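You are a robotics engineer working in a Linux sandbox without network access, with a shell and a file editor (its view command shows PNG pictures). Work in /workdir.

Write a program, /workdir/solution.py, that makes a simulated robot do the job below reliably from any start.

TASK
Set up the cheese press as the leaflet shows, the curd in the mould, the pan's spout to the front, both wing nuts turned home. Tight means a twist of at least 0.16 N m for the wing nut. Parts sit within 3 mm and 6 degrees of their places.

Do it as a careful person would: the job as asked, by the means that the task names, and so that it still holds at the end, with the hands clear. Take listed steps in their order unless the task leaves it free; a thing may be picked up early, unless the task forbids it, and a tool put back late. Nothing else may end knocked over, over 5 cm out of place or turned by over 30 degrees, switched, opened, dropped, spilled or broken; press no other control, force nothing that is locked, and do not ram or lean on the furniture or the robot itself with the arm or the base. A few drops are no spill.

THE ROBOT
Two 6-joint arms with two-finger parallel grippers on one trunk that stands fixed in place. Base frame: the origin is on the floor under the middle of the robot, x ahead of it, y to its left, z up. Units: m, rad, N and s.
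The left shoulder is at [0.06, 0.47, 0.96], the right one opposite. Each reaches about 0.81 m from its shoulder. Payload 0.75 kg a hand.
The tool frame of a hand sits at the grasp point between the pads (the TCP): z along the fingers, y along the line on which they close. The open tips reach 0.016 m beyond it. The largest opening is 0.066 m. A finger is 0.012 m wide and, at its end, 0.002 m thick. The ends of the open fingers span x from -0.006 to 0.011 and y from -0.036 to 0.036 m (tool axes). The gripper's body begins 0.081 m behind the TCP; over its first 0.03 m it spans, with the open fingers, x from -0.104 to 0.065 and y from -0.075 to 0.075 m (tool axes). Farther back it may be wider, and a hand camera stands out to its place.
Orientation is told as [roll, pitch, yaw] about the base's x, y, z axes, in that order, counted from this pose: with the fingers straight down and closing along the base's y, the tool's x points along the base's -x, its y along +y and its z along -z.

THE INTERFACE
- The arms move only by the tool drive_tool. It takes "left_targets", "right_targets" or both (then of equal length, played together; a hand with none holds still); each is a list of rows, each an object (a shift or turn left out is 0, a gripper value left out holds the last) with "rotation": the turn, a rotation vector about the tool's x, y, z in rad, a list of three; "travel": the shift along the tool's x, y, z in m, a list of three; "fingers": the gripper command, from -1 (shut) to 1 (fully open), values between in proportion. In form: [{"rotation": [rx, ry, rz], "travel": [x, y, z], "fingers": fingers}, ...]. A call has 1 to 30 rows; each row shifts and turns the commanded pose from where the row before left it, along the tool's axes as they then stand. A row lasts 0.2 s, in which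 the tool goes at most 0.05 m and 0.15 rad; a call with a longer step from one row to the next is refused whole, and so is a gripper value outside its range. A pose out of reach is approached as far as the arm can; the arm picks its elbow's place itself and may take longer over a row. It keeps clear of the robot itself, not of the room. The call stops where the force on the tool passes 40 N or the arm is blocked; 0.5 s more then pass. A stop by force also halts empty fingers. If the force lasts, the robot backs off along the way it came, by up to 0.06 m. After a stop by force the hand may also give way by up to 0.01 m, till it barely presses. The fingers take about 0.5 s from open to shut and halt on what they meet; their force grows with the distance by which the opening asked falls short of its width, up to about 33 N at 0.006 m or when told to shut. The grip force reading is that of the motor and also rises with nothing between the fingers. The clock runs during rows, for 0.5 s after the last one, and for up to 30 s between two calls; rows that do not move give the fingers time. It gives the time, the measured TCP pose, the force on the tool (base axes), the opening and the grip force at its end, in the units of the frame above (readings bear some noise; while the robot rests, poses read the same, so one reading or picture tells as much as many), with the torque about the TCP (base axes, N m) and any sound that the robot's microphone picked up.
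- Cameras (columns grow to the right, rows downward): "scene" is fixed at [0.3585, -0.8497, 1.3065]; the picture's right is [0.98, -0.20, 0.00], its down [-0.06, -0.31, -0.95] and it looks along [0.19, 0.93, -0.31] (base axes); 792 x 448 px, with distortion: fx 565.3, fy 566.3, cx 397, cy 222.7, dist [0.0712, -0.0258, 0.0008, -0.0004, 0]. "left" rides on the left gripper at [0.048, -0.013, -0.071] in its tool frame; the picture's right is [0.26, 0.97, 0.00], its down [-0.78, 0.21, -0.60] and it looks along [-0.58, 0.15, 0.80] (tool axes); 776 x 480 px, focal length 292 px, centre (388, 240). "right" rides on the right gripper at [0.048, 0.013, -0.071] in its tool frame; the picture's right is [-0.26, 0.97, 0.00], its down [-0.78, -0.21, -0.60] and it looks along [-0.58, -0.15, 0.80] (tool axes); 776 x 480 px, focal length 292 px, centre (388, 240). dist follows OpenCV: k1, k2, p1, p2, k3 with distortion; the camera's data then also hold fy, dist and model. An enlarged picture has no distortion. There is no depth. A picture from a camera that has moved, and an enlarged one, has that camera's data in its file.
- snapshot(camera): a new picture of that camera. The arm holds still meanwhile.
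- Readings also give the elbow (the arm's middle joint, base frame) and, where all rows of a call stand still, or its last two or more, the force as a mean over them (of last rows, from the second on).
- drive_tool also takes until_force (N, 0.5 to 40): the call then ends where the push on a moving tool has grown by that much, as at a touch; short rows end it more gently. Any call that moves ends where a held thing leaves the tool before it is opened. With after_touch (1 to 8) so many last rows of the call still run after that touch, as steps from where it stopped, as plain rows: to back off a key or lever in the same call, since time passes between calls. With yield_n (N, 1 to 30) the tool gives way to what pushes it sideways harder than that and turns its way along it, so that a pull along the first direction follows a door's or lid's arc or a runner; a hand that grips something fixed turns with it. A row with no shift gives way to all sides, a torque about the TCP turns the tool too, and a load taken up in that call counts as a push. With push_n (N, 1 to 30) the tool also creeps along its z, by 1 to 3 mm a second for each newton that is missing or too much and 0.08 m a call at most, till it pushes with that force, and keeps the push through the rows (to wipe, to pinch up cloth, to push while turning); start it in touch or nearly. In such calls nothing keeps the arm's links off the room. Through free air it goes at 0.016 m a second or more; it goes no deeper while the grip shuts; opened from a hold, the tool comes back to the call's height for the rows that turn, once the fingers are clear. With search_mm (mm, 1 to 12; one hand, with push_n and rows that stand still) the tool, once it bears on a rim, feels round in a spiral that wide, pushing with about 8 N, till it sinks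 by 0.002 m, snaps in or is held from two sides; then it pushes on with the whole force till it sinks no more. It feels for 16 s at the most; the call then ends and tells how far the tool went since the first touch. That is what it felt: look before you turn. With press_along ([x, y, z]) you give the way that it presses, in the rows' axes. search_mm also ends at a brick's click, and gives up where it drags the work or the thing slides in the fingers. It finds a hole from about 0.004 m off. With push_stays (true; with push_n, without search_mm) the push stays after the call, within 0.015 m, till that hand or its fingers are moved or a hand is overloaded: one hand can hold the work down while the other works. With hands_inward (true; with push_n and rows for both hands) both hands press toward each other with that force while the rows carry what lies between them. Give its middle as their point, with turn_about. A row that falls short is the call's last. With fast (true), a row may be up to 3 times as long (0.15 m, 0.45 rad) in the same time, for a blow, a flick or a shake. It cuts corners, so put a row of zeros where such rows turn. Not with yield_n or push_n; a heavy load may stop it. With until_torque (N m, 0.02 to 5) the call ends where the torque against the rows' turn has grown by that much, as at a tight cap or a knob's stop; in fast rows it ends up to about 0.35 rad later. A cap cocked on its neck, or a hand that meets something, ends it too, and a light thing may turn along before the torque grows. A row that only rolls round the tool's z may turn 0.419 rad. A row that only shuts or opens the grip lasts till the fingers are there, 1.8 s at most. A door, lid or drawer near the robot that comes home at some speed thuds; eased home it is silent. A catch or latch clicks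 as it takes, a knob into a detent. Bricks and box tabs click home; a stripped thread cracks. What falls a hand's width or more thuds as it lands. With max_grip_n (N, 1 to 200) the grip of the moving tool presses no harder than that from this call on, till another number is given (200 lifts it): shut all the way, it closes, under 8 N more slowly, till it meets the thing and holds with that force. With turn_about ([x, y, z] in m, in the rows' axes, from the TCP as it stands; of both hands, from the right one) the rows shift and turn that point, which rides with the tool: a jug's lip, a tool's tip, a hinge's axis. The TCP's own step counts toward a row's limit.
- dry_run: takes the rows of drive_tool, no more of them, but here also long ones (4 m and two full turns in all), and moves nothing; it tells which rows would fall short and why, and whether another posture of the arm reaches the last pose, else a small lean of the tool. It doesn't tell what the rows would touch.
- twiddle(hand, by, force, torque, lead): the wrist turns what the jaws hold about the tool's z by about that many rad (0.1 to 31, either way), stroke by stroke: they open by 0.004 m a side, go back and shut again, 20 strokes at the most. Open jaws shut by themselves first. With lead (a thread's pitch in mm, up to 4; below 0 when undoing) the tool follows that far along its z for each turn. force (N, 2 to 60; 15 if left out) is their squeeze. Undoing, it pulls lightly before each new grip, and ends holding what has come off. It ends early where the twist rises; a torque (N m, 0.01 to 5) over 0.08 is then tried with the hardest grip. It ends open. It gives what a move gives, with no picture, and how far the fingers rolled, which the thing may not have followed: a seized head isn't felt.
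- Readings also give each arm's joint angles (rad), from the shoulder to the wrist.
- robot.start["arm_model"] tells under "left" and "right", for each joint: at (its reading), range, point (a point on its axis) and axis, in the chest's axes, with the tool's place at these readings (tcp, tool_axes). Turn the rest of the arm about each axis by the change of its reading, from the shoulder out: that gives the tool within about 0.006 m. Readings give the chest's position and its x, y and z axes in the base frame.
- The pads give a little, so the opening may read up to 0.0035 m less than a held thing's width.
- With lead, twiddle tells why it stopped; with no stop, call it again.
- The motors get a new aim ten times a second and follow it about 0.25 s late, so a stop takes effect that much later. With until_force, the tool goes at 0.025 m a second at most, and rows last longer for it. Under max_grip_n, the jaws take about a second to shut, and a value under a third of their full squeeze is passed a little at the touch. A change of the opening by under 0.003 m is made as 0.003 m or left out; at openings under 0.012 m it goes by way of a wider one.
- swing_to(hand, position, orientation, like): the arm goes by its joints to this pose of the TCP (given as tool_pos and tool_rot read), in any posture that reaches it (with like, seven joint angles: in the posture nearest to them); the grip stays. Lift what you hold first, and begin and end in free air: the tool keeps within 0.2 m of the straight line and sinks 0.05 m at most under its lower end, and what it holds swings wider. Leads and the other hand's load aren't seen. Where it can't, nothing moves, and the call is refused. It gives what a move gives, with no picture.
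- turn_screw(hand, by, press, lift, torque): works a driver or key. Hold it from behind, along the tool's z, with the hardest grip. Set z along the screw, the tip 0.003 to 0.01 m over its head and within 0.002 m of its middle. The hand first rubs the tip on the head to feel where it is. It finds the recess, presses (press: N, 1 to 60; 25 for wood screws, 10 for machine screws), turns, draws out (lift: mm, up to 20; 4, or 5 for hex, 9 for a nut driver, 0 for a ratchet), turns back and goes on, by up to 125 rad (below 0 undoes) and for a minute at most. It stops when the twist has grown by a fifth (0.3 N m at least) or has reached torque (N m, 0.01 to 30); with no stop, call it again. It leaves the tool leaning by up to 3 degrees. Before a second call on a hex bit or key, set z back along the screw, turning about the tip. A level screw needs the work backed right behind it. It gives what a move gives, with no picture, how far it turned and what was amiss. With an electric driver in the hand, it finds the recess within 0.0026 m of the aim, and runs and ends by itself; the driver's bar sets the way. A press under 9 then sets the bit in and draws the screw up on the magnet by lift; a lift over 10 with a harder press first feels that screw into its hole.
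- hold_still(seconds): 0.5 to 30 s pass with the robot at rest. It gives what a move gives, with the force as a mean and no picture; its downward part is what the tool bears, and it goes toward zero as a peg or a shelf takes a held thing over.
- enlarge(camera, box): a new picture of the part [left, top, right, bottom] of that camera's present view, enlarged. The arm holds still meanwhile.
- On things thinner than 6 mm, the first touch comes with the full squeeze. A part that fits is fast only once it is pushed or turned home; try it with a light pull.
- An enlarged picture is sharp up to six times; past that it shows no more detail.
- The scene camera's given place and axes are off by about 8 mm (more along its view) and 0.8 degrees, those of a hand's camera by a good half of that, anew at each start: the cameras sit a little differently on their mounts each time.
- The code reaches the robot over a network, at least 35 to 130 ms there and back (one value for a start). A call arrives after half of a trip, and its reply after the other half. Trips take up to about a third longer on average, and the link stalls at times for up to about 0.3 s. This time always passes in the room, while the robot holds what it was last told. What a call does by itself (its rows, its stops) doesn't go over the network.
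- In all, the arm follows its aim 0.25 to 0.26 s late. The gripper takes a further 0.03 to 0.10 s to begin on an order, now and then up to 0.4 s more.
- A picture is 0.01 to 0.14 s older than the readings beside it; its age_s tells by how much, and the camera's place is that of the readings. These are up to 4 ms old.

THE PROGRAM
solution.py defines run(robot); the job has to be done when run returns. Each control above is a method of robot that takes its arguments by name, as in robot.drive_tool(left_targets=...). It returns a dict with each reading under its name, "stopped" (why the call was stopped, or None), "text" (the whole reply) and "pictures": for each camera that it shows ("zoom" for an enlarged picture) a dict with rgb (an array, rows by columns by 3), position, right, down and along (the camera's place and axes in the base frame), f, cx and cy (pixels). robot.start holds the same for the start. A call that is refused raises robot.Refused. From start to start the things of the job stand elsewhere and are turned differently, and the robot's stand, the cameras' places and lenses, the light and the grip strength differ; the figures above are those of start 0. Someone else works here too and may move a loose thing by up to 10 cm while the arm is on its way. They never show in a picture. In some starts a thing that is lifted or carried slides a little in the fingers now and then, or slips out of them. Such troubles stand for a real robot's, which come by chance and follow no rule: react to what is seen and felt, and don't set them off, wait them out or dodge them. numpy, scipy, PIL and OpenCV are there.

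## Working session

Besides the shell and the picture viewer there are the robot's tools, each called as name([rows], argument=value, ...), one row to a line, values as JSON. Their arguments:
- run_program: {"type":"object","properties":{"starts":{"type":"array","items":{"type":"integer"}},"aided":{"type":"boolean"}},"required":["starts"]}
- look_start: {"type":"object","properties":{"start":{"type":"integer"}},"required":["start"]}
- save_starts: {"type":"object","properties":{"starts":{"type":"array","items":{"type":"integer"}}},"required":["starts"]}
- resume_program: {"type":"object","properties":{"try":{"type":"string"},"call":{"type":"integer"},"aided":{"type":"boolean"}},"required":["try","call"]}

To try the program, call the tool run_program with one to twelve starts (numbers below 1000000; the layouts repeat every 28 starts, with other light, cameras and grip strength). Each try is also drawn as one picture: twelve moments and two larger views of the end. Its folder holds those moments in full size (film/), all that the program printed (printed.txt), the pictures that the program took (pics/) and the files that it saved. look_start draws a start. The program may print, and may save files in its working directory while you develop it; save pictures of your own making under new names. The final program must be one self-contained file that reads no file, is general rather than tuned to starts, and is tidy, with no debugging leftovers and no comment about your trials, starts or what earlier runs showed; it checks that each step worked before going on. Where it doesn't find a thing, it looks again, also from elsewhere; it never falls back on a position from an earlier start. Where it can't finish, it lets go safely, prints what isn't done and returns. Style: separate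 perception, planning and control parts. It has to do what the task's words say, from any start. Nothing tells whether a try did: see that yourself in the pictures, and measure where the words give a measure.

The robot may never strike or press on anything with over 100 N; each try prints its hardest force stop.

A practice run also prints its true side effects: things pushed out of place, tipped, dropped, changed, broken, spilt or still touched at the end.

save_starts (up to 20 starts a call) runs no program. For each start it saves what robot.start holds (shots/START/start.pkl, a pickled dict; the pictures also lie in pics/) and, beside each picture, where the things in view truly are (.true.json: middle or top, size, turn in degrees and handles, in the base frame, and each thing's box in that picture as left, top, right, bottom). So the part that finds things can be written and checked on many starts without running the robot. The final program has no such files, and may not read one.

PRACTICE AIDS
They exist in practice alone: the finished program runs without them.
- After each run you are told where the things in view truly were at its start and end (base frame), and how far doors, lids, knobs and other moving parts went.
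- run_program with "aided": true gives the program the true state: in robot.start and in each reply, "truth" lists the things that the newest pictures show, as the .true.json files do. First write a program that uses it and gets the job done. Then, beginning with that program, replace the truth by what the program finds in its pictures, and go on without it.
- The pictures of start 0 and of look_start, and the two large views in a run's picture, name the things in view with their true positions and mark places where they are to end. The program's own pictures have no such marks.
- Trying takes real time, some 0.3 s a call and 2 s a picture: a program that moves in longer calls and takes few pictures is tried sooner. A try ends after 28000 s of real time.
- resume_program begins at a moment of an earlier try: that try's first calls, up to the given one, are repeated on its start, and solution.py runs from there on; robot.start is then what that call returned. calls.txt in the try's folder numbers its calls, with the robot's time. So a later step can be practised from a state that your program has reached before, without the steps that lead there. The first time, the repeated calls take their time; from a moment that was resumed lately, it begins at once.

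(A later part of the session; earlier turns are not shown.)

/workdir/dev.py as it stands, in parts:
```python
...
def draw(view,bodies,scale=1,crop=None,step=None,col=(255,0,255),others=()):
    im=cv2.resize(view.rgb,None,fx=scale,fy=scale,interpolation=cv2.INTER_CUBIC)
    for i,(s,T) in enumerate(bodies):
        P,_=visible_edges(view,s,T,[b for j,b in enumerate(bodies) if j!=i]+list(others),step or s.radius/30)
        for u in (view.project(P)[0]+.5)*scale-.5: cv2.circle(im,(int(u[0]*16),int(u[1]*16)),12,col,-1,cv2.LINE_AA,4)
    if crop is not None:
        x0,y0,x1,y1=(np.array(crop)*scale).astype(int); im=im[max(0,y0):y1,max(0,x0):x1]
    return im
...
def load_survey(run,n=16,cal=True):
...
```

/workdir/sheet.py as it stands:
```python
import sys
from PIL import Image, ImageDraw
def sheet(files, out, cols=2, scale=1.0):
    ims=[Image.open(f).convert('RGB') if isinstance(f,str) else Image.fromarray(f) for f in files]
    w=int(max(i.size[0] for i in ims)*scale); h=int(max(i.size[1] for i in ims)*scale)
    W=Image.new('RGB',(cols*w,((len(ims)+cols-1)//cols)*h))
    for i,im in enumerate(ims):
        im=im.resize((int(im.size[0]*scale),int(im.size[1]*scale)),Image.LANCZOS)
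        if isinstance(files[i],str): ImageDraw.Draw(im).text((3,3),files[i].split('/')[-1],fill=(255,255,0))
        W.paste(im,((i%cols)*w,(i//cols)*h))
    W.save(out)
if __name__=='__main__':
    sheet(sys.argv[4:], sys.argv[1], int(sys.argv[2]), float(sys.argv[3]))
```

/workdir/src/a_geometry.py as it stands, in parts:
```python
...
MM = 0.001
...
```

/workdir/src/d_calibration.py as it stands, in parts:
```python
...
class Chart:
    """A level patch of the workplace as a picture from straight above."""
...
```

resume_program(try="015_start7", call=51, aided=true)

```text
start 7: the program ran to its end; ended at 414 s after 163 calls; force stops 0; side effects: none; picture: runs/018_start7/film.png
truly, at the start (base frame, m): press base middle [0.441, -0.012, 1.032], turned -6.0 degrees; drip pan middle [0.509, 0.42, 0.934], turned -88.0 degrees; draining grid middle [0.591, 0.206, 0.942], turned -139.0 degrees; cheese mould middle [0.404, 0.254, 0.962], turned 10.0 degrees; wrapped curd middle [0.378, 0.346, 0.952], turned -88.0 degrees; follower disc middle [0.315, 0.443, 0.937], turned -53.0 degrees; pusher block middle [0.33, -0.301, 0.957], turned 152.0 degrees; pressure bar middle [0.549, -0.325, 0.935], turned -87.0 degrees; press spring middle [0.318, -0.388, 0.935], turned -135.0 degrees; spring washer middle [0.465, -0.349, 0.935], turned -87.0 degrees; press spring middle [0.459, -0.173, 0.945], turned -163.0 degrees; spring washer middle [0.468, -0.414, 0.935], turned -87.0 degrees; wing nut middle [0.378, -0.313, 0.937], turned -87.0 degrees; wing nut middle [0.404, -0.489, 0.934], turned 21.0 degrees; press parts board middle [0.464, -0.329, 0.928], turned -87.0 degrees; dairy board middle [0.464, 0.333, 0.92], turned -88.0 degrees
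truly, at the end (base frame, m): press base middle [0.383, -0.023, 1.032], turned -41.0 degrees; drip pan middle [0.509, 0.42, 0.934], turned -88.0 degrees; draining grid middle [0.591, 0.206, 0.942], turned -139.0 degrees; cheese mould middle [0.404, 0.254, 0.962], turned 10.0 degrees; wrapped curd middle [0.378, 0.346, 0.952], turned -88.0 degrees; follower disc middle [0.315, 0.443, 0.937], turned -53.0 degrees; pusher block middle [0.331, -0.305, 0.957], turned 150.0 degrees; pressure bar middle [0.549, -0.325, 0.935], turned -87.0 degrees; press spring middle [0.318, -0.388, 0.935], turned -135.0 degrees; spring washer middle [0.465, -0.349, 0.935], turned -87.0 degrees; press spring middle [0.459, -0.173, 0.945], turned -163.0 degrees; spring washer middle [0.468, -0.414, 0.935], turned -87.0 degrees; wing nut middle [0.31, 0.039, 1.151], turned -168.0 degrees; wing nut middle [0.404, -0.489, 0.934], turned 21.0 degrees; dairy board middle [0.464, 0.333, 0.92], turned -88.0 degrees; press parts board middle [0.464, -0.329, 0.928], turned -87.0 degrees
truly, parts that move: baking cabinet left drawer slides from 0 (shut) to 424 (open) mm: 0 at the start, 0 to 0 on the way, 0 at the end
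3 turned [ 1.1 -1.  -0.4 -0.4] w 0.0 M [0.19 0.03 0.17]  [(27.0, 0, 1.14)] [([0.437, -0.006, 1.032], -9.0)]
4 turned [-20.9  13.2   1.    2.9] w 3.8 M [0.25 0.18 0.34] 
5 turned [-0.2  0.5 -0.1 -0.1] w 0.0 M [0.19 0.05 0.16] 
6 turned [ 0.2 -0.7  0.6 -0.1] w 0.0 M [0.17 0.   0.18] 
7 turned [-0.6 -0.2  0.2 -0.1] w 0.0 M [0.17 0.03 0.21]  [(-178.0, 0, 1.139)] [([0.42, -0.008, 1.032], -21.0)]
8 turned [ 0.1  0.6  1.  -0.2] w 0.0 M [ 0.13 -0.05  0.14] 
9 turned [-0.8 -1.2  0.6 -0.1] w 0.0 M [0.18 0.03 0.14] 
10 turned [-0.2 -1.3 -0.1 -0. ] w 0.0 M [0.2  0.04 0.12] 
11 turned [-1.2  0.2  0.4  0.1] w 0.0 M [0.15 0.04 0.18]  [(-177.0, 0, 1.139)] [([0.407, -0.015, 1.032], -28.0)]
12 turned [-1.   0.2  0.8 -0.1] w 0.0 M [0.17 0.03 0.2 ] 
13 turned [-1.7 -0.8  0.9 -0.1] w 0.0 M [ 0.19 -0.01  0.14] 
14 turned [-0.3 -0.5  0.6 -0.1] w 0.0 M [0.2  0.02 0.19] 
15 turned [-0.7  0.2  1.1 -0. ] w 0.0 M [0.17 0.05 0.13]  [(-173.0, 0, 1.139)] [([0.396, -0.019, 1.032], -34.0)]
16 turned [-1.3 -0.1  0.9 -0.2] w 0.0 M [0.19 0.08 0.17] 
17 turned [-0.8 -0.3  1.3 -0.1] w 0.0 M [0.16 0.02 0.13] 
18 turned [-1.2  0.1  0.8 -0.1] w 0.0 M [0.19 0.05 0.16] 
19 turned [-0.5  0.4  1.3 -0.1] w 0.0 M [0.16 0.04 0.15]  [(-170.0, 0, 1.139)] [([0.39, -0.021, 1.032], -37.0)]
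20 turned [-1.2  0.   1.2  0.1] w 0.0 M [0.18 0.04 0.18] 
21 turned [-1.3 -0.6  0.7 -0.1] w 0.0 M [0.17 0.05 0.18] 
22 turned [-0.6  0.2  0.9 -0.1] w 0.0 M [0.19 0.07 0.18] 
23 turned [-1.3 -0.6  1.1  0.2] w 0.0 M [0.19 0.01 0.18]  [(-169.0, 0, 1.139)] [([0.388, -0.022, 1.032], -38.0)]
24 turned [-1.9  0.7  1.  -0. ] w 0.0 M [0.17 0.03 0.18] 
25 turned [-1.6  0.7  1.1  0. ] w 0.0 M [0.18 0.04 0.13] 
26 turned [-2.7  0.6  2.2 -0. ] w 0.0 M [0.19 0.05 0.16] 
27 turned [-0.9  0.3  1.2 -0.1] w 0.0 M [0.18 0.04 0.17]  [(-169.0, 0, 1.139)] [([0.385, -0.023, 1.032], -39.0)]
28 turned [-2.  -0.5  2.6 -0.1] w 0.0 M [ 0.12 -0.06  0.18] 
29 turned [-3.1  0.   1.5  0.1] w 0.0 M [0.13 0.06 0.21] 
30 turned [-3.   0.6  1.  -0.1] w 0.0 M [0.19 0.04 0.19] 
31 turned [-2.2  0.7  1.8 -0.1] w 0.0 M [0.17 0.06 0.17]  [(-168.0, 0, 1.139)] [([0.384, -0.023, 1.032], -40.0)]
32 turned [-2.1  0.7  1.8 -0.2] w 0.0 M [0.13 0.03 0.16] 
33 turned [-2.6 -0.1  1.5 -0.1] w 0.0 M [0.16 0.   0.21] 
34 turned [-3.6  1.   1.2  0.1] w 0.0 M [0.21 0.05 0.17] 
35 turned [-2.8  0.8  1.1 -0.2] w 0.0 M [0.17 0.02 0.16]  [(-168.0, 0, 1.139)] [([0.383, -0.023, 1.032], -40.0)]
end None w 66.0 M [0.16 0.05 0.05]  [(-168.0, 0, 1.139)] [([0.383, -0.023, 1.032], -41.0)]
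```

```bash
cd /workdir && head -9 runs/018_start7/printed.txt; python3 sheet.py /tmp/s.png 4 0.55 $(ls runs/018_start7/pics/*zoom.png | tail -12 | head -4)
```

```text
az 58.54912531012604 start 118.70770727793658
0 shut [ 0.1  0.4 -2.4  0.1] w 17.5 M [ 0.25  0.06 -0.09] 
0 turned [-4.4  2.5 -2.2  0.3] w 17.6 M [0.21 0.2  0.21]  [(-151.0, 0, 1.14)] [([0.439, -0.01, 1.032], -7.0)]
1 shut [ 0.5 -0.   0.8  0.3] w 44.8 M [-0.18  0.06  0.13] 
1 turned [-5.7  3.5  0.8  0.4] w 44.8 M [0.29 0.15 0.2 ]  [(119.0, 0, 1.14)] [([0.439, -0.009, 1.032], -7.0)]
2 shut [0.7 0.1 0.8 0.5] w 17.4 M [ 0.12 -0.23 -0.24] 
2 turned [-7.8  5.7  0.9  0.9] w 17.4 M [0.23 0.12 0.19] 
3 shut [ 1.5 -0.5  1.8  0.3] w 0.0 M [ 0.24 -0.03 -0.13] 
3 turned [ 1.1 -1.  -0.4 -0.4] w 0.0 M [0.19 0.03 0.17]  [(27.0, 0, 1.14)] [([0.437, -0.006, 1.032], -9.0)]
```

View /tmp/s.png

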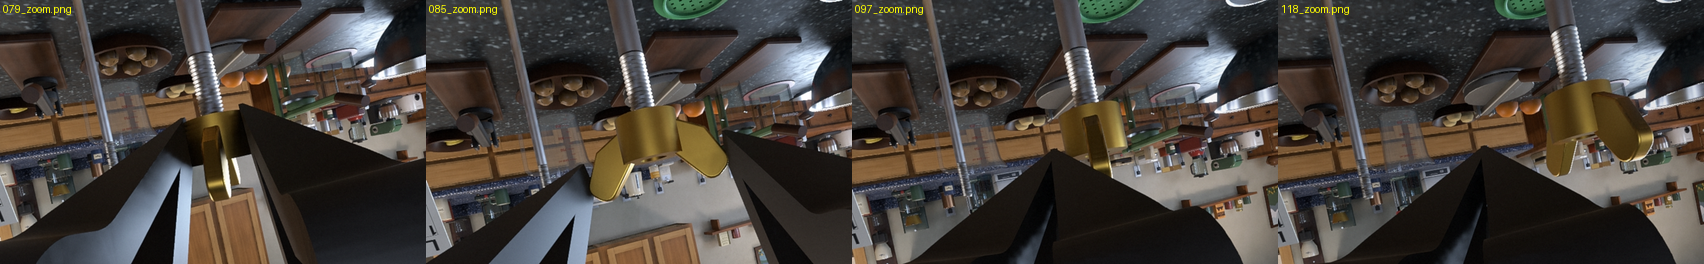

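```bash
cd /workdir
cat > t15.py <<'E'
exec(open('dev.py').read())
I=[]
for r in sys.argv[1:]:
    arms,shots,h=load_survey(r); ch=Chart([.22,-.7],[.92,.8],1.6*MM)
    D=[ch.draw(s,h+.012) for s in shots]; P=np.array([d[0] for d in D]); Q=np.array([d[1] for d in D])
    W=Q**8; img=(P*W[...,None]).sum(0)/(W.sum(0)[...,None]+1e-9)
    I.append(np.uint8(img)[::-1,::-1])
sheet(I,'/tmp/s.png',2)
E
python3 t15.py 013_start{6,7,8,11,14,15} 010_start{0,1}
```

```text
(no output)
```

View /tmp/s.png

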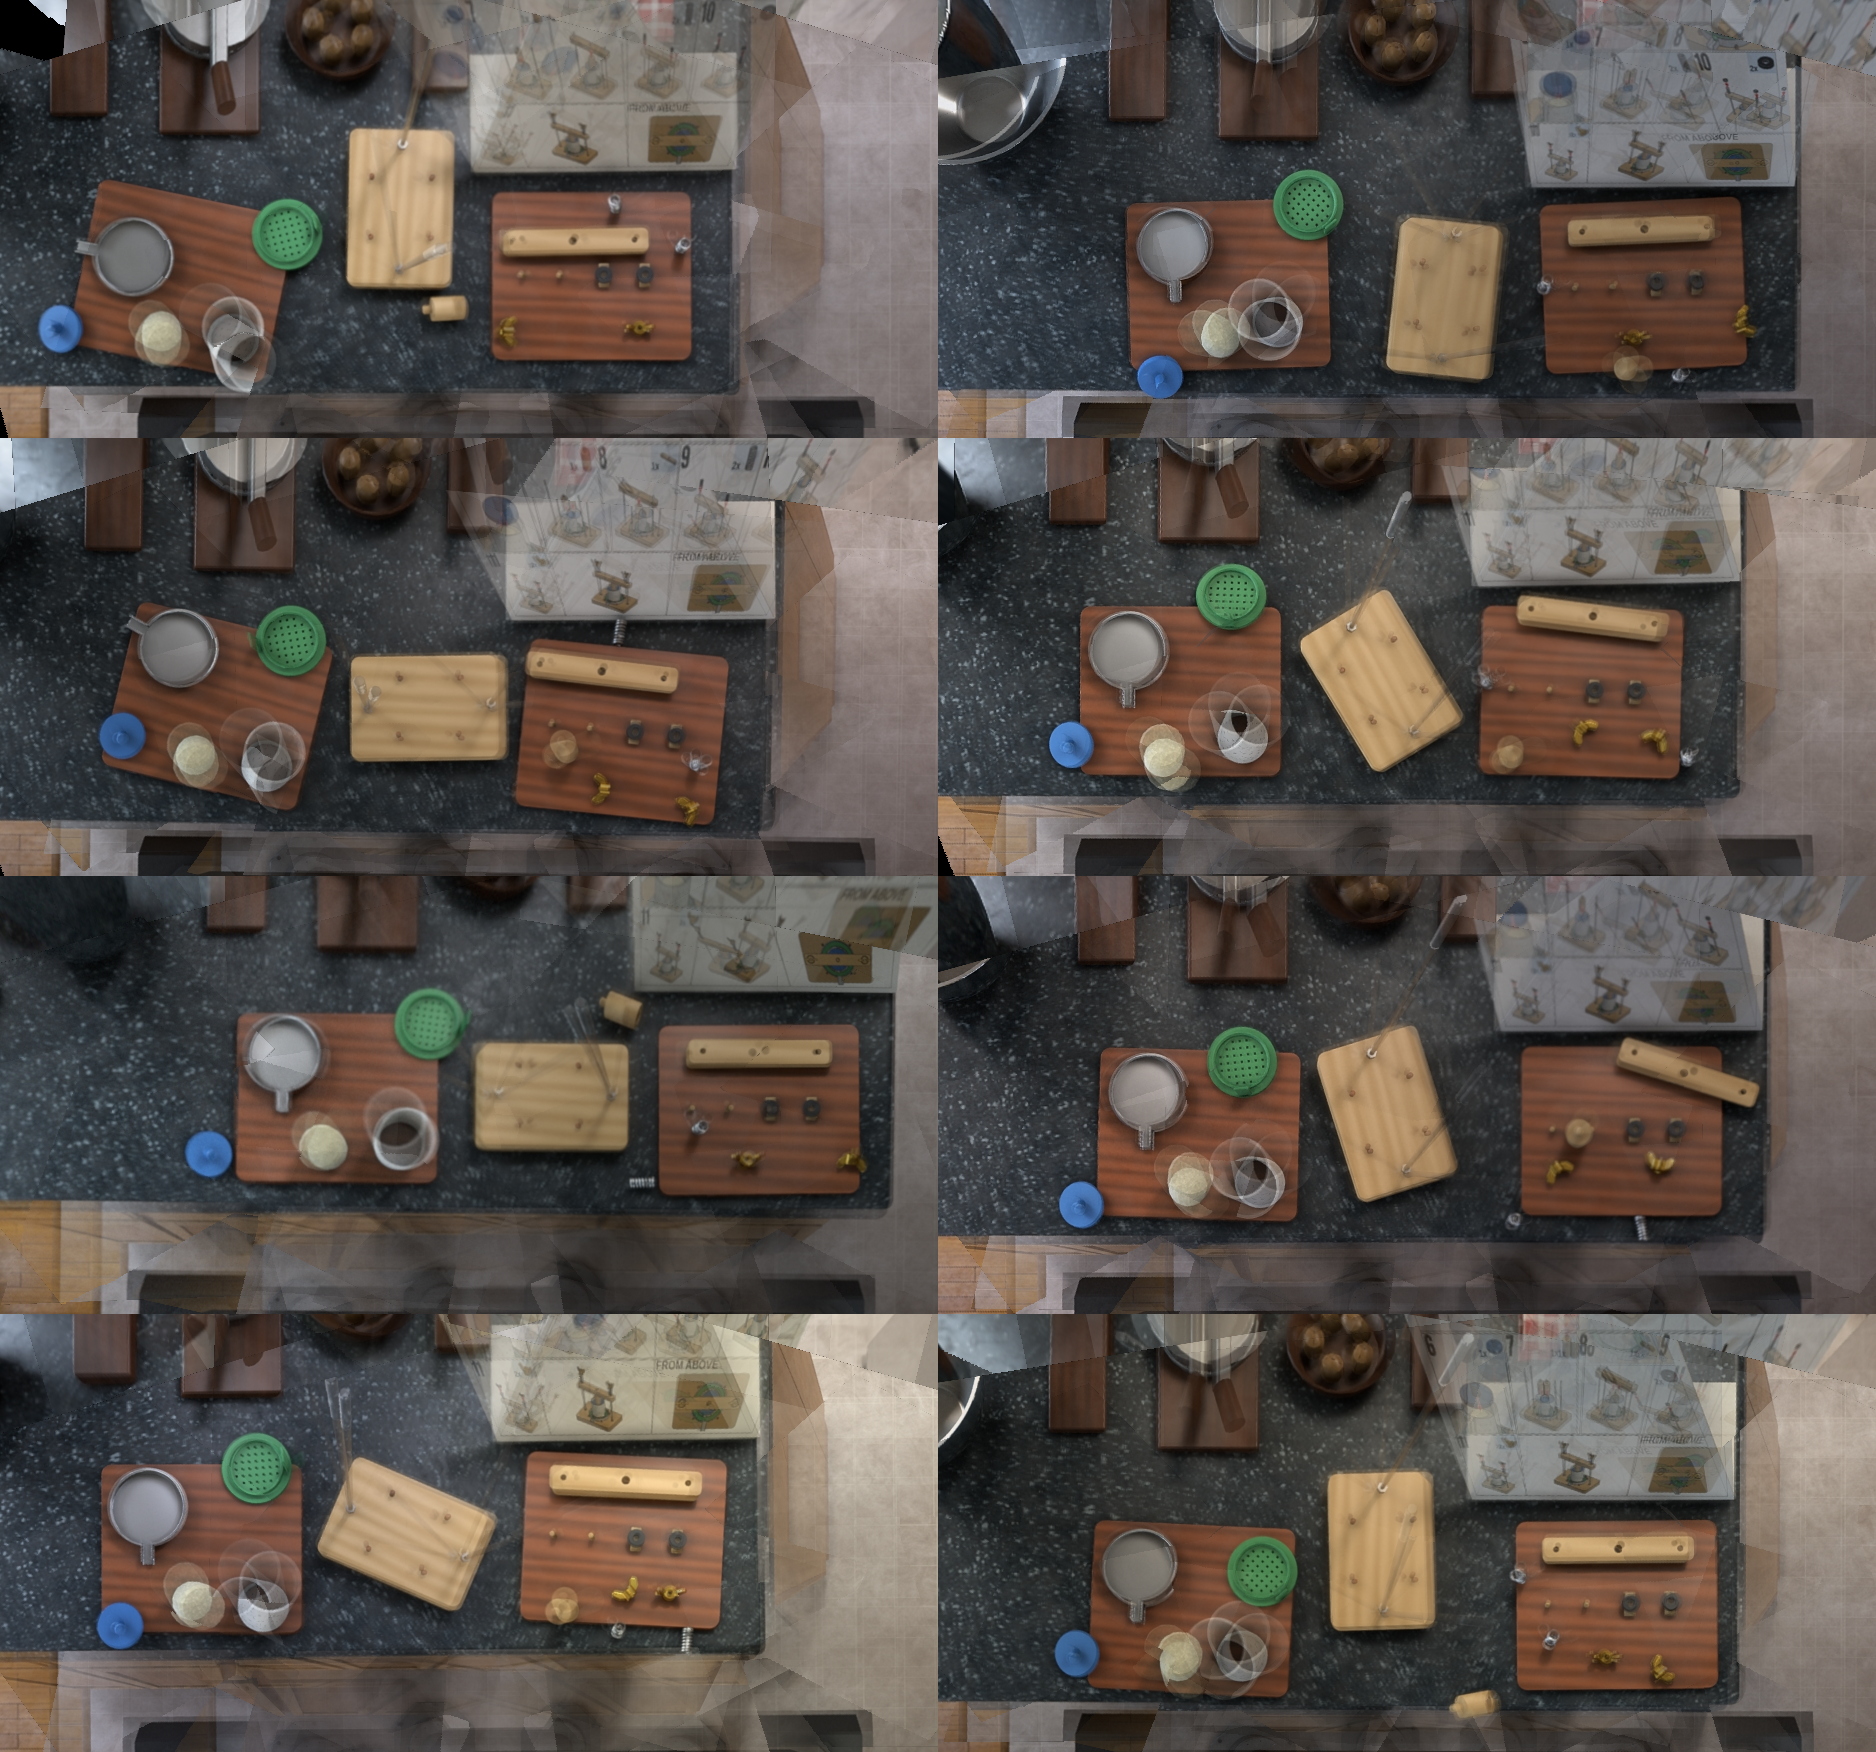

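```bash
cd /workdir && ls && wc -l src/* && cat mk.sh && cat src/a_geometry.py
```

```text
__pycache__
ba.py
calall.py
dev.py
exp
m1.py
m2.py
m3.py
m4.py
m5.py
m6.py
mk.sh
mkcal.py
pics
runs
sheet.py
shots
solution.py
src
start0
sv.py
t1.py
t10.py
t11.py
t12.py
t13.py
t14.py
t15.py
t2.py
t3.py
t4.py
t5.py
t6.py
t7.py
t8.py
t9.py
truth_all.txt
util.py
  287 src/a_geometry.py
   70 src/b_models.py
  158 src/c_vision.py
  147 src/d_calibration.py
  109 src/kin0.py
  134 src/m_control.py
   21 src/tap.txt
  926 total
#!/bin/bash
# mk.sh [experiment]: builds solution.py
cd /workdir
if [ -n "$1" ]; then cat src/[a-z]_*.py src/tap.txt exp/cal.txt $1 > solution.py; else cat src/[a-z]_*.py > solution.py; fi
python3 -m py_compile solution.py && wc -l solution.py
"""Sets up the cheese press as its leaflet shows.

The file has these parts:
  GEOMETRY    poses, the arms' kinematics and the shapes of the hand and of the parts
  PERCEPTION  calibration of the arms and cameras, finding and measuring the parts
  PLANNING    grasps, regrasps, free paths and a working place for the press
  CONTROL     precise moves of the soft arms
  THE JOB     the leaflet's steps, each checked before the next

Lengths are in metres, but in millimetres in the tables of shapes. A pose is a 4 x 4 matrix.
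"""
import copy
import functools
import itertools
import math
from dataclasses import dataclass, field

import cv2
import numpy as np
from numpy.linalg import norm
from scipy.optimize import least_squares
from scipy.spatial import ConvexHull
from scipy.spatial.distance import cdist
from scipy.spatial.transform import Rotation

# ======================================================================================
# GEOMETRY
# ======================================================================================

MM = 0.001
DEG = math.pi / 180
X, Y, Z = np.eye(3)
HOME = np.eye(4)


class Trouble(Exception):
    """A step did not work."""


def unit(v):
    return v / np.maximum(norm(v, axis=-1, keepdims=True), 1e-12)


def wrap(angle, period=2 * math.pi):
    return (angle + period / 2) % period - period / 2


def shift(offset):
    offset = np.asarray(offset, float)
    pose = np.tile(HOME, offset.shape[:-1] + (1, 1))
    pose[..., :3, 3] = offset
    return pose


def turn(axis, angle=1.0):
    vector = np.asarray(angle, float)[..., None] * axis
    pose = np.tile(HOME, vector.shape[:-1] + (1, 1))
    pose[..., :3, :3] = Rotation.from_rotvec(vector.reshape(-1, 3)).as_matrix().reshape(pose[..., :3, :3].shape)
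    return pose


def nudge(step):
    """The pose of a shift and a rotation vector."""
    return shift(step[..., :3]) @ turn(step[..., 3:])


def difference(a, b):
    """The shift and the rotation vector that lead from pose a to pose b, in the axes of a."""
    step = invert(a) @ b
    spin = Rotation.from_matrix(step[..., :3, :3].reshape(-1, 3, 3)).as_rotvec()
    return np.concatenate([step[..., :3, 3], spin.reshape(step.shape[:-2] + (3,))], -1)


def invert(pose):
    inverse = np.zeros_like(pose)
    inverse[..., :3, :3] = np.swapaxes(pose[..., :3, :3], -1, -2)
    inverse[..., :3, 3:] = -inverse[..., :3, :3] @ pose[..., :3, 3:]
    inverse[..., 3, 3] = 1
    return inverse


def carry(pose, points):
    """Takes points from the frame of a pose to the frame in which the pose is given."""
    points = np.asarray(points, float)
    if points.ndim == 1:
        return pose[..., :3, :3] @ points + pose[..., :3, 3]
    return points @ np.swapaxes(pose[..., :3, :3], -1, -2) + pose[..., None, :3, 3]


def place_of(pose):
    return pose[..., :3, 3]


def heading(pose, axis=0):
    return np.arctan2(pose[..., 1, axis], pose[..., 0, axis])


def slant(pose):
    """The angle between the z axis of a pose and the vertical."""
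    return np.arccos(np.clip(pose[..., 2, 2], -1, 1))


def leaning(azimuth, lean, spin=0.0):
    """A hand whose fingers point down, lean toward an azimuth and are spun about their length."""
    return turn(Z, azimuth) @ turn(Y, math.pi - np.asarray(lean)) @ turn(Z, spin)


def combinations(*values):
    return [grid.ravel() for grid in np.meshgrid(*values, indexing="ij")]


def circle(count):
    return np.arange(count) * 2 * math.pi / count


# ---- Kinematics: waist, shoulder, elbow, forearm roll, wrist bend, wrist roll ----------

UPPER_ARM = np.array([0.05955, 0.0, 0.3])
FOREARM = 0.3
WRIST_TO_TCP = 0.1997
JOINT_RANGE = np.array([[-3.054, -1.815, 0.035, -3.054, -1.832, -3.054],
                        [3.054, 1.221, 3.106, 3.054, 2.199, 3.054]])


def link_poses(shoulder, q):
    """The poses of the upper arm, the forearm, the wrist and the tool."""
    upper = shift(shoulder) @ turn(Z, q[..., 0]) @ turn(Y, q[..., 1])
    fore = upper @ shift(UPPER_ARM) @ turn(Y, q[..., 2])
    wrist = fore @ shift(FOREARM * Z) @ turn(Z, q[..., 3]) @ turn(Y, q[..., 4])
    return upper, fore, wrist, wrist @ turn(Z, q[..., 5]) @ shift(WRIST_TO_TCP * Z)


def tool_pose(shoulder, q):
    return link_poses(shoulder, q)[3]


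def joint_angles(shoulder, tool):
    """The posture with the elbow up that gives a tool pose; NaN where it is out of reach."""
    wrist = place_of(tool) - WRIST_TO_TCP * tool[..., :3, 2] - shoulder
    upper, crook = norm(UPPER_ARM), math.atan2(UPPER_ARM[0], UPPER_ARM[2])
    cosine = ((wrist ** 2).sum(-1) - upper ** 2 - FOREARM ** 2) / (2 * upper * FOREARM)
    bend = np.arccos(np.clip(cosine, -1, 1))
    waist = np.arctan2(wrist[..., 1], wrist[..., 0])
    lift = (np.arctan2(norm(wrist[..., :2], axis=-1), wrist[..., 2]) - crook
            - np.arctan2(FOREARM * np.sin(bend), upper + FOREARM * np.cos(bend)))
    rest = invert(turn(Z, waist) @ turn(Y, lift + bend + crook)) @ tool
    q = np.stack([waist, lift, bend + crook, np.arctan2(rest[..., 1, 2], rest[..., 0, 2]),
                  slant(rest), np.arctan2(rest[..., 2, 1], -rest[..., 2, 0])], -1)
    return np.where((abs(cosine) < 1)[..., None], q, np.nan)


# ---- Solids: each tells its edges, what it hides and how far points are from it --------

def along_lines(starts, ends, step):
    """Points along line segments, and the direction at each."""
    counts = np.maximum(1, np.round(norm(ends - starts, axis=1) / step)).astype(int)
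    line = np.repeat(np.arange(len(starts)), counts)
    share = (np.arange(len(line)) - np.repeat(np.cumsum(counts) - counts, counts) + 0.5) / counts[line]
    return starts[line] + share[:, None] * (ends - starts)[line], unit(ends - starts)[line]


def along_ring(radius, centre, step):
    angle = circle(max(12, round(2 * math.pi * radius / step)))
    outward = np.stack([np.cos(angle), np.sin(angle), 0 * angle], 1)
    return centre + radius * outward, np.cross(Z, outward)


def joined(pieces):
    return tuple(np.concatenate(column) for column in zip(*pieces))


class Lathe:
    """A solid turned about an upright axis; the profile lists (r, z) anticlockwise."""

    def __init__(self, profile, at=(0, 0, 0)):
        self.a = np.array(profile, float) * MM
        self.b = np.roll(self.a, -1, axis=0)
        self.at = np.array(at, float) * MM
        self.corners = np.concatenate([along_ring(r, self.at + z * Z, 1)[0] for r, z in self.a])

    def edges(self, eye, step):
        pieces = [along_ring(r, self.at + z * Z, step) for r, z in self.a if r > 0]
        eye = eye - self.at
        for (r0, z0), (r1, z1) in zip(self.a, self.b):
            if z1 - z0 > 2 * MM and r0 + r1 > 0:
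                cosine = (r0 + (r1 - r0) * (eye[2] - z0) / (z1 - z0)) / max(norm(eye[:2]), 1e-9)
                if abs(cosine) < 1:
                    angle = math.atan2(eye[1], eye[0]) + np.array([-1, 1]) * math.acos(cosine)
                    out = np.stack([np.cos(angle), np.sin(angle), 0 * angle], 1)
                    pieces.append(along_lines(self.at + r0 * out + z0 * Z, self.at + r1 * out + z1 * Z, step))
        return joined(pieces)

    def entry(self, eye, rays):
        """The multiple of each ray at which it first meets the solid."""
        eye = eye - self.at
        (r0, z0), (r1, z1) = self.a.T[:, :, None], self.b.T[:, :, None]
        rise, flare = np.where(z1 == z0, 1e-7, z1 - z0), r1 - r0
        u0, u1 = r0 * rise + flare * (eye[2] - z0), flare * rays[:, 2]
        a = rise ** 2 * (rays[:, :2] ** 2).sum(1) - u1 ** 2
        b = rise ** 2 * (rays[:, :2] @ eye[:2]) - u0 * u1
        c = rise ** 2 * (eye[:2] @ eye[:2]) - u0 ** 2
        with np.errstate(all="ignore"):
            t = (np.array([-1, 1])[:, None, None] * np.sqrt(b * b - a * c) - b) / a
            t = np.where(z1 == z0, (z0 - eye[2]) / rays[:, 2], t)
            r = np.hypot(eye[0] + t * rays[:, 0], eye[1] + t * rays[:, 1])
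            share = ((r - r0) * flare + (eye[2] + t * rays[:, 2] - z0) * rise) / (flare ** 2 + rise ** 2)
            return np.where((t > 0) & (share >= 0) & (share <= 1) & (r0 + r1 > 0), t, np.inf).min((0, 1))

    def distance(self, points):
        points = points - self.at
        r, z = np.hypot(points[:, 0], points[:, 1]), points[:, 2]
        nearest, inside = np.full(len(r), np.inf), np.zeros(len(r), bool)
        for (r0, z0), (r1, z1) in zip(self.a, self.b):
            if r0 + r1 > 0:
                dr, dz = r1 - r0, z1 - z0
                share = np.clip(((r - r0) * dr + (z - z0) * dz) / (dr * dr + dz * dz), 0, 1)
                nearest = np.minimum(nearest, np.hypot(r - r0 - share * dr, z - z0 - share * dz))
                if dz:
                    inside ^= ((z0 > z) != (z1 > z)) & (r < r0 + dr * (z - z0) / dz)
        return np.where(inside, -nearest, nearest)


class Hull:
    """A convex solid round the given corners."""

    def __init__(self, corners):
        self.corners = np.array(corners, float) * MM
        hull = ConvexHull(self.corners)
        self.planes = np.unique(hull.equations.round(7), axis=0)
        ends, normals = [], []
        for face, neighbours in enumerate(hull.neighbors):
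            for corner, other in enumerate(neighbours):
                pair = hull.equations[[face, other], :3]
                if other > face and pair[0] @ pair[1] < 0.9999:
                    ends.append(self.corners[np.delete(hull.simplices[face], corner)])
                    normals.append(pair)
        self.ends, self.normals = np.array(ends), np.array(normals)
        self.sharp = (self.normals[:, 0] * self.normals[:, 1]).sum(1) < math.cos(50 * DEG)

    def edges(self, eye, step):
        facing = np.einsum("efi,ei->ef", self.normals, eye - self.ends[:, 0]) > 0
        shown = (facing[:, 0] != facing[:, 1]) | (facing[:, 0] & self.sharp)
        return along_lines(self.ends[shown, 0], self.ends[shown, 1], step)

    def entry(self, eye, rays):
        speed = self.planes[:, :3] @ rays.T
        t = -(self.planes @ np.append(eye, 1))[:, None] / np.where(speed == 0, 1e-12, speed)
        first, last = np.where(speed < 0, t, 0).max(0), np.where(speed >= 0, t, np.inf).min(0)
        return np.where(first < last, first, np.inf)

    def distance(self, points):
        return (self.planes[:, :3] @ points.T + self.planes[:, 3:]).max(0)


def box(xs, ys, zs):
    return Hull(list(itertools.product(xs, ys, zs)))


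def slab(length, width, z0, z1, rounding):
    arc = [(length / 2 - rounding * (1 - math.cos(a)), width / 2 - rounding * (1 - math.sin(a)))
           for a in np.linspace(0, math.pi / 2, 4)]
    return Hull([(x * i, y * j, z) for x, y in arc for i in (-1, 1) for j in (-1, 1) for z in (z0, z1)])


class Shape:
    """Solids that make one body, with the rims of drilled holes as (radius, x, y, z)."""

    def __init__(self, *solids, holes=()):
        self.solids, self.holes = solids, np.array(holes, float) * MM
        self.corners = np.concatenate([solid.corners for solid in solids])
        self.low, self.high = self.corners.min(0), self.corners.max(0)
        self.centre = (self.low + self.high) / 2
        self.radius = norm(self.corners - self.centre, axis=1).max()

    def edges(self, eye, step):
        return joined([solid.edges(eye, step) for solid in self.solids]
                      + [along_ring(hole[0], hole[1:], step) for hole in self.holes])

    def entry(self, eye, rays):
        first = np.full(len(rays), np.inf)
        near = norm(np.cross(unit(rays), self.centre - eye), axis=1) < self.radius
        if near.any():
            first[near] = np.min([solid.entry(eye, rays[near]) for solid in self.solids], 0)
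        return first

    def distance(self, points):
        return np.min([solid.distance(points) for solid in self.solids], 0)
```

```bash
cd /workdir && cat src/b_models.py src/c_vision.py
```

```text
# ---- The hand, in the tool frame --------------------------------------------------------

FULL_OPENING = 0.066
PICTURE_SIZE, FOCAL_LENGTH = np.array([776, 480]), 292.0
CAMERA_MOUNT = {"left": nudge(np.array([0.04806, -0.01282, -0.07036, -0.54401, -0.4187, 1.26392])),
                "right": nudge(np.array([0.04806, 0.01274, -0.07101, -0.44755, -0.5824, 1.75929]))}
FINGER_TIP = np.array([3.9, 0, 16.1]) * MM

# A finger's corners as (x, distance out from the jaw, z).
FINGER_BLADE = ([(x, out, 16.1) for x in (-1.1, 8.9) for out in (0, 2)]
                + [(x, out, -40) for x in (-21.3, 19.6) for out in (5.6, 26.2)])
FINGER_ROOT = [(x, out, z) for x, z in ((-21, -38), (19, -38), (-28, -62), (31, -52), (22, -84), (-26, -84))
               for out in (5, 33)]
FINGER_EDGES = np.array([[(8.59, 2.05, 16.1), (18.04, 21.88, -30)], [(8.9, 0, 16.1), (17.53, 5.05, -30)],
                         [(-1.12, 0, 16.06), (-21.27, 5.52, -40)], [(8.9, 0, 16.1), (-1.12, 0, 16.06)],
                         [(2.35, 1.88, -1.25), (7.74, 5.05, -30)], [(2.35, 1.88, -1.25), (-11.16, 5.52, -40)]])
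HAND_BODY = [box((-30, 28), (-75, 75), (-110, -81)), box((-105, -45), (-23, 23), (-132, -81)),
             box((42, 65), (-26, 26), (-100, -72)), box((-45, 30), (-30, 30), (-200, -110))]


def both_fingers(corners, opening):
    return [(np.array(corners) + [0, opening / MM / 2, 0]) * [1, side, 1] for side in (1, -1)]


@functools.lru_cache(64)
def fingers_shape(opening):
    return Shape(*[Hull(corners) for piece in (FINGER_BLADE, FINGER_ROOT) for corners in both_fingers(piece, opening)])


class FingerEdges:
    """The sharp edges of the open fingers, which the hand's camera always sees."""
    centre, radius = np.array([0, 0, -0.01]), 0.04

    def __init__(self, opening):
        self.lines = np.concatenate(both_fingers(FINGER_EDGES, opening)) * MM

    def edges(self, _eye, step):
        return along_lines(self.lines[:, 0], self.lines[:, 1], step)

    @staticmethod
    def entry(_eye, rays):
        return np.full(len(rays), np.inf)


# ---- The parts; each stands on the origin of its frame ----------------------------------

ROD_X, ROD_TOP, BASE_TOP = 0.095, 0.235, 0.028
WING = [(8, 3.3), (18, 8), (23, 17), (23, 20.5), (19.3, 24), (15.4, 23.7), (8, 14.2)]

RODS = [Lathe([(0, 0), (7.2, 0), (7.2, 6.5), (3.8, 6.5), (3.8, 206), (3, 207), (0, 207)], (x, 0, 28)) for x in (-95, 95)]
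PEGS = [Lathe([(0, 0), (3.5, 0), (3.5, 7), (1.5, 9.5), (0, 9.5)], (x, y, 28)) for x in (-45.7, 45.7) for y in (-45.7, 45.7)]
SHAPES = {
    "base": Shape(slab(240, 160, 2, 28, 12), *RODS, *PEGS),
    "pan": Shape(Lathe([(0, 0), (60, 0), (60, 18), (57.4, 18), (56.4, 16), (56.4, 3.5), (0, 3.5)]),
                 box((-9, -7), (-88, -59), (5, 15)), box((7, 9), (-88, -59), (5, 15)), box((-7, 7), (-88, -59), (5, 7))),
    "grid": Shape(Lathe([(0, 0), (55.5, 0), (55.5, 5), (45, 5), (45, 11.5), (42.3, 11.5), (40.6, 9), (40.6, 5), (0, 5)]),
                  box((49, 53), (-10, 10), (5, 34))),
    "mould": Shape(Lathe([(36, 0), (39, 0), (39, 75), (36.7, 75), (36, 73)])),
    "curd": Shape(Lathe([(0, 0), (29, 0), (32, 4), (32, 51), (28, 55), (0, 55)])),
    "follower": Shape(Lathe([(0, 0), (35.5, 0), (35.5, 10), (9, 10), (9, 26), (7, 28), (0, 28)])),
    "pusher": Shape(Lathe([(11, 0), (18, 0), (18, 50), (6, 50), (6, 62), (4, 64), (0, 64), (0, 21), (9.7, 21), (9.7, 1.5)])),
    "bar": Shape(slab(232, 36, 0, 20, 6), holes=[(5, -95, 0, 20), (5, 95, 0, 20), (6.5, 0, 0, 20)]),
    "spring": Shape(Lathe([(6.4, 0), (9, 0), (9, 40), (6.4, 40)])),
    "washer": Shape(Lathe([(4.25, 0), (13, 0), (13, 5), (5, 5), (4.25, 4.2)])),
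    "nut": Shape(Lathe([(5, 0), (9, 0), (9, 14), (5, 14), (4.2, 13), (4.2, 1)]),
                 *[Hull([(side * x, y, z) for x, z in WING for y in (-2, 2)]) for side in (-1, 1)]),
    "board": Shape(slab(320, 270, 0, 10, 15)),
}


# ======================================================================================
# PERCEPTION
# ======================================================================================

class View:
    """A picture and the pose of the camera that took it."""

    def __init__(self, picture, pose):
        self.rgb = np.ascontiguousarray(picture["rgb"], np.uint8)
        self.focal, self.centre = picture["f"], np.array([picture["cx"], picture["cy"]]) - PIXEL_CENTRE
        self.size = np.array(self.rgb.shape[1::-1])
        self.pose = pose
        self.blockers = []
        self._blurred = {}

    @property
    def eye(self):
        return place_of(self.pose)

    def project(self, points):
        local = carry(invert(self.pose), points)
        depth = np.maximum(local[..., 2], 1e-3)
        return local[..., :2] / depth[..., None] * self.focal + self.centre, depth

    def rays(self, pixels):
        flat = (pixels - self.centre) / self.focal
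        return np.concatenate([flat, np.ones_like(flat[..., :1])], -1) @ self.pose[:3, :3].T

    def on_level(self, pixels, height):
        rays = self.rays(pixels)
        return self.eye + rays * (height - self.eye[2]) / np.minimum(rays[..., 2:], -1e-3)

    def frames(self, pixels, margin=2):
        return ((pixels >= margin) & (pixels < self.size - 1 - margin)).all(-1)

    def shows(self, points, bodies=()):
        """Which points lie in the picture with neither the fingers nor a body in front."""
        shown = self.frames(self.project(points)[0])
        for shape, pose in itertools.chain(self.blockers, bodies):
            if shown.any():
                eye = carry(invert(pose), self.eye)
                rays = (points[shown] - self.eye) @ pose[:3, :3]
                shown[shown] = shape.entry(eye, rays) > 1 - 0.6 * MM / norm(rays, axis=1)
        return shown

    def colours(self, pixels, blur=1.0):
        """The colours at a table of pixels."""
        level = max(0, round(2 * math.log2(blur)))
        if level not in self._blurred:
            self._blurred[level] = cv2.GaussianBlur(np.float32(self.rgb), (0, 0), 0.7 * 2 ** (level / 2))
        return cv2.remap(self._blurred[level], np.float32(pixels), None, cv2.INTER_LINEAR,
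                         borderMode=cv2.BORDER_REPLICATE)


TONES = np.float32([[0.2, 0.3, 0.1], [1.5, -1.5, 0], [0, 1.2, -1.2]]).T
PIXEL_CENTRE = 0.5


# ---- Fitting a shape's edges to pictures ----------------------------------------------

@dataclass
class EdgeTrace:
    """Contrast across the expected edges of a body, sampled along their normals."""
    gain: np.ndarray
    stride: np.ndarray
    contrast: np.ndarray
    weight: np.ndarray

    SAMPLES = 9

    def peaks(self):
        """Where contrast peaks (in strides off the expected edge), and how strongly."""
        before, here, after = self.contrast[:, :-2], self.contrast[:, 1:-1], self.contrast[:, 2:]
        peak = (here > before) & (here >= after)
        offset = np.where(peak, 0.5 * (before - after) / np.minimum(before - 2 * here + after, -1e-9), 0)
        return np.arange(1 - self.SAMPLES, self.SAMPLES) + offset, peak * here ** 2 / (here ** 2 + 0.05 ** 2)


def visible_edges(view, shape, pose, others=(), step=None):
    eye = carry(invert(pose), view.eye)
    step = step or min(shape.radius / 20, max(0.1, norm(eye - shape.centre) - shape.radius) * 12 / view.focal)
    points, directions = shape.edges(eye, step)
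    points, directions = carry(pose, points), directions @ pose[:3, :3].T
    shown = view.shows(points, [(shape, pose), *others])
    return points[shown], directions[shown]


def trace_edges(view, points, directions, pivot, reach):
    pixels, depth = view.project(points)
    tangent = view.project(points + 0.1 * MM * directions)[0] - pixels
    weight = np.minimum(1, norm(tangent, axis=1) * depth / (0.1 * MM * view.focal))
    tangent = unit(tangent)
    normal = tangent[:, ::-1] * [1, -1]
    stride = max(0.7, reach * view.focal / np.median(depth) / (EdgeTrace.SAMPLES - 1))
    across = np.arange(-EdgeTrace.SAMPLES - 1, EdgeTrace.SAMPLES + 2) * stride
    table = pixels[:, None] + across[:, None] * normal[:, None]
    colours = np.array([view.colours(table + k * max(1.5, stride) * tangent[:, None], stride) for k in (-1, 0, 1)])
    left, middle, right = colours / np.exp(np.log(colours[1] + 20).mean(1, keepdims=True)) @ TONES
    mean = (left + middle + right) / 3
    contrast = norm(mean[:, 2:] - mean[:, :-2], axis=2) - 0.5 * norm(left - right, axis=2)[:, 1:-1]
    local = np.c_[normal * view.focal, -(normal * (pixels - view.centre)).sum(1)] / depth[:, None]
    pull = local @ view.pose[:3, :3].T / stride
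    gain = np.c_[pull, np.cross(points - place_of(pivot), pull)].reshape(-1, 2, 3) @ pivot[:3, :3]
    return EdgeTrace(gain.reshape(-1, 6), stride * depth / view.focal, np.maximum(contrast, 0), weight)


def trace_body(views, shape, pose, pivot, reach, others=(), step=None):
    traces = []
    for view in views:
        points, directions = visible_edges(view, shape, pose, others, step)
        if len(points) > 5:
            traces.append(vars(trace_edges(view, points, directions, pivot, reach)).values())
    return EdgeTrace(*joined(traces)) if traces else None


def matched_edges(trace, step, tolerance):
    """For each point the offset of the most likely edge, and the trust in it."""
    offsets, strength = trace.peaks()
    likelihood = strength * np.exp(-0.5 * ((offsets - (trace.gain @ step)[:, None]) / tolerance) ** 2)
    best = likelihood.argmax(1)[:, None]
    return np.take_along_axis(offsets, best, 1)[:, 0], np.take_along_axis(likelihood, best, 1)[:, 0] * trace.weight


def best_jump(trace, spread):
    """The one of many trial steps that lays the most edges on contrast."""
    limit = np.minimum(2.5 * spread, (trace.SAMPLES - 1) / np.maximum(np.percentile(abs(trace.gain), 90, axis=0), 1e-9))
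    trials = np.random.default_rng(0).uniform(-1, 1, (1200, 6)) * limit
    trials[:400] *= np.linspace(0, 1, 400)[:, None]
    keep = slice(None, None, 1 + len(trace.gain) // 600)
    worth = np.pad(trace.contrast[keep] / (trace.contrast[keep] + 0.1) * trace.weight[keep, None], ((0, 0), (1, 1)))
    column = np.clip(np.rint(trials @ trace.gain[keep].T) + trace.SAMPLES + 1, 0, worth.shape[1] - 1).astype(int)
    return trials[worth[np.arange(len(worth)), column].sum(1).argmax()]


def fit_pose(views, shape, pose, spread, reaches, pivot=None, others=()):
    """Moves a body until its edges lie on those in the pictures.

    The spread tells how far off the pose may be along and about the axes of the pivot; the reaches how
    far edges are looked for, round by round. Returns the pose and the share of edges that were found.
    """
    pivot = shift(carry(pose, shape.centre)) if pivot is None else pivot
    spread, held = np.maximum(spread, 1e-6), invert(pivot) @ pose
    total, support = np.zeros(6), 0.0
    for number, reach in enumerate(reaches):
        moved = pivot @ nudge(total)
        trace = trace_body(views, shape, moved @ held, moved, reach, others)
        if trace is None:
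            return pose, 0.0
        step = best_jump(trace, spread) if number == 0 else np.zeros(6)
        for tolerance in (2.5, 2.0, 1.5, 1.2, 1.0):
            offset, trust = matched_edges(trace, step, tolerance)
            weighted = trace.gain.T * trust * 60 / len(trust)
            step = np.linalg.solve(weighted @ trace.gain + np.diag(spread ** -2), weighted @ offset - total / spread ** 2)
        total = difference(pivot, moved @ nudge(step))
        support = matched_edges(trace, step, 1.2)[1].sum() / trace.weight.sum()
    return pivot @ nudge(total) @ held, support
```

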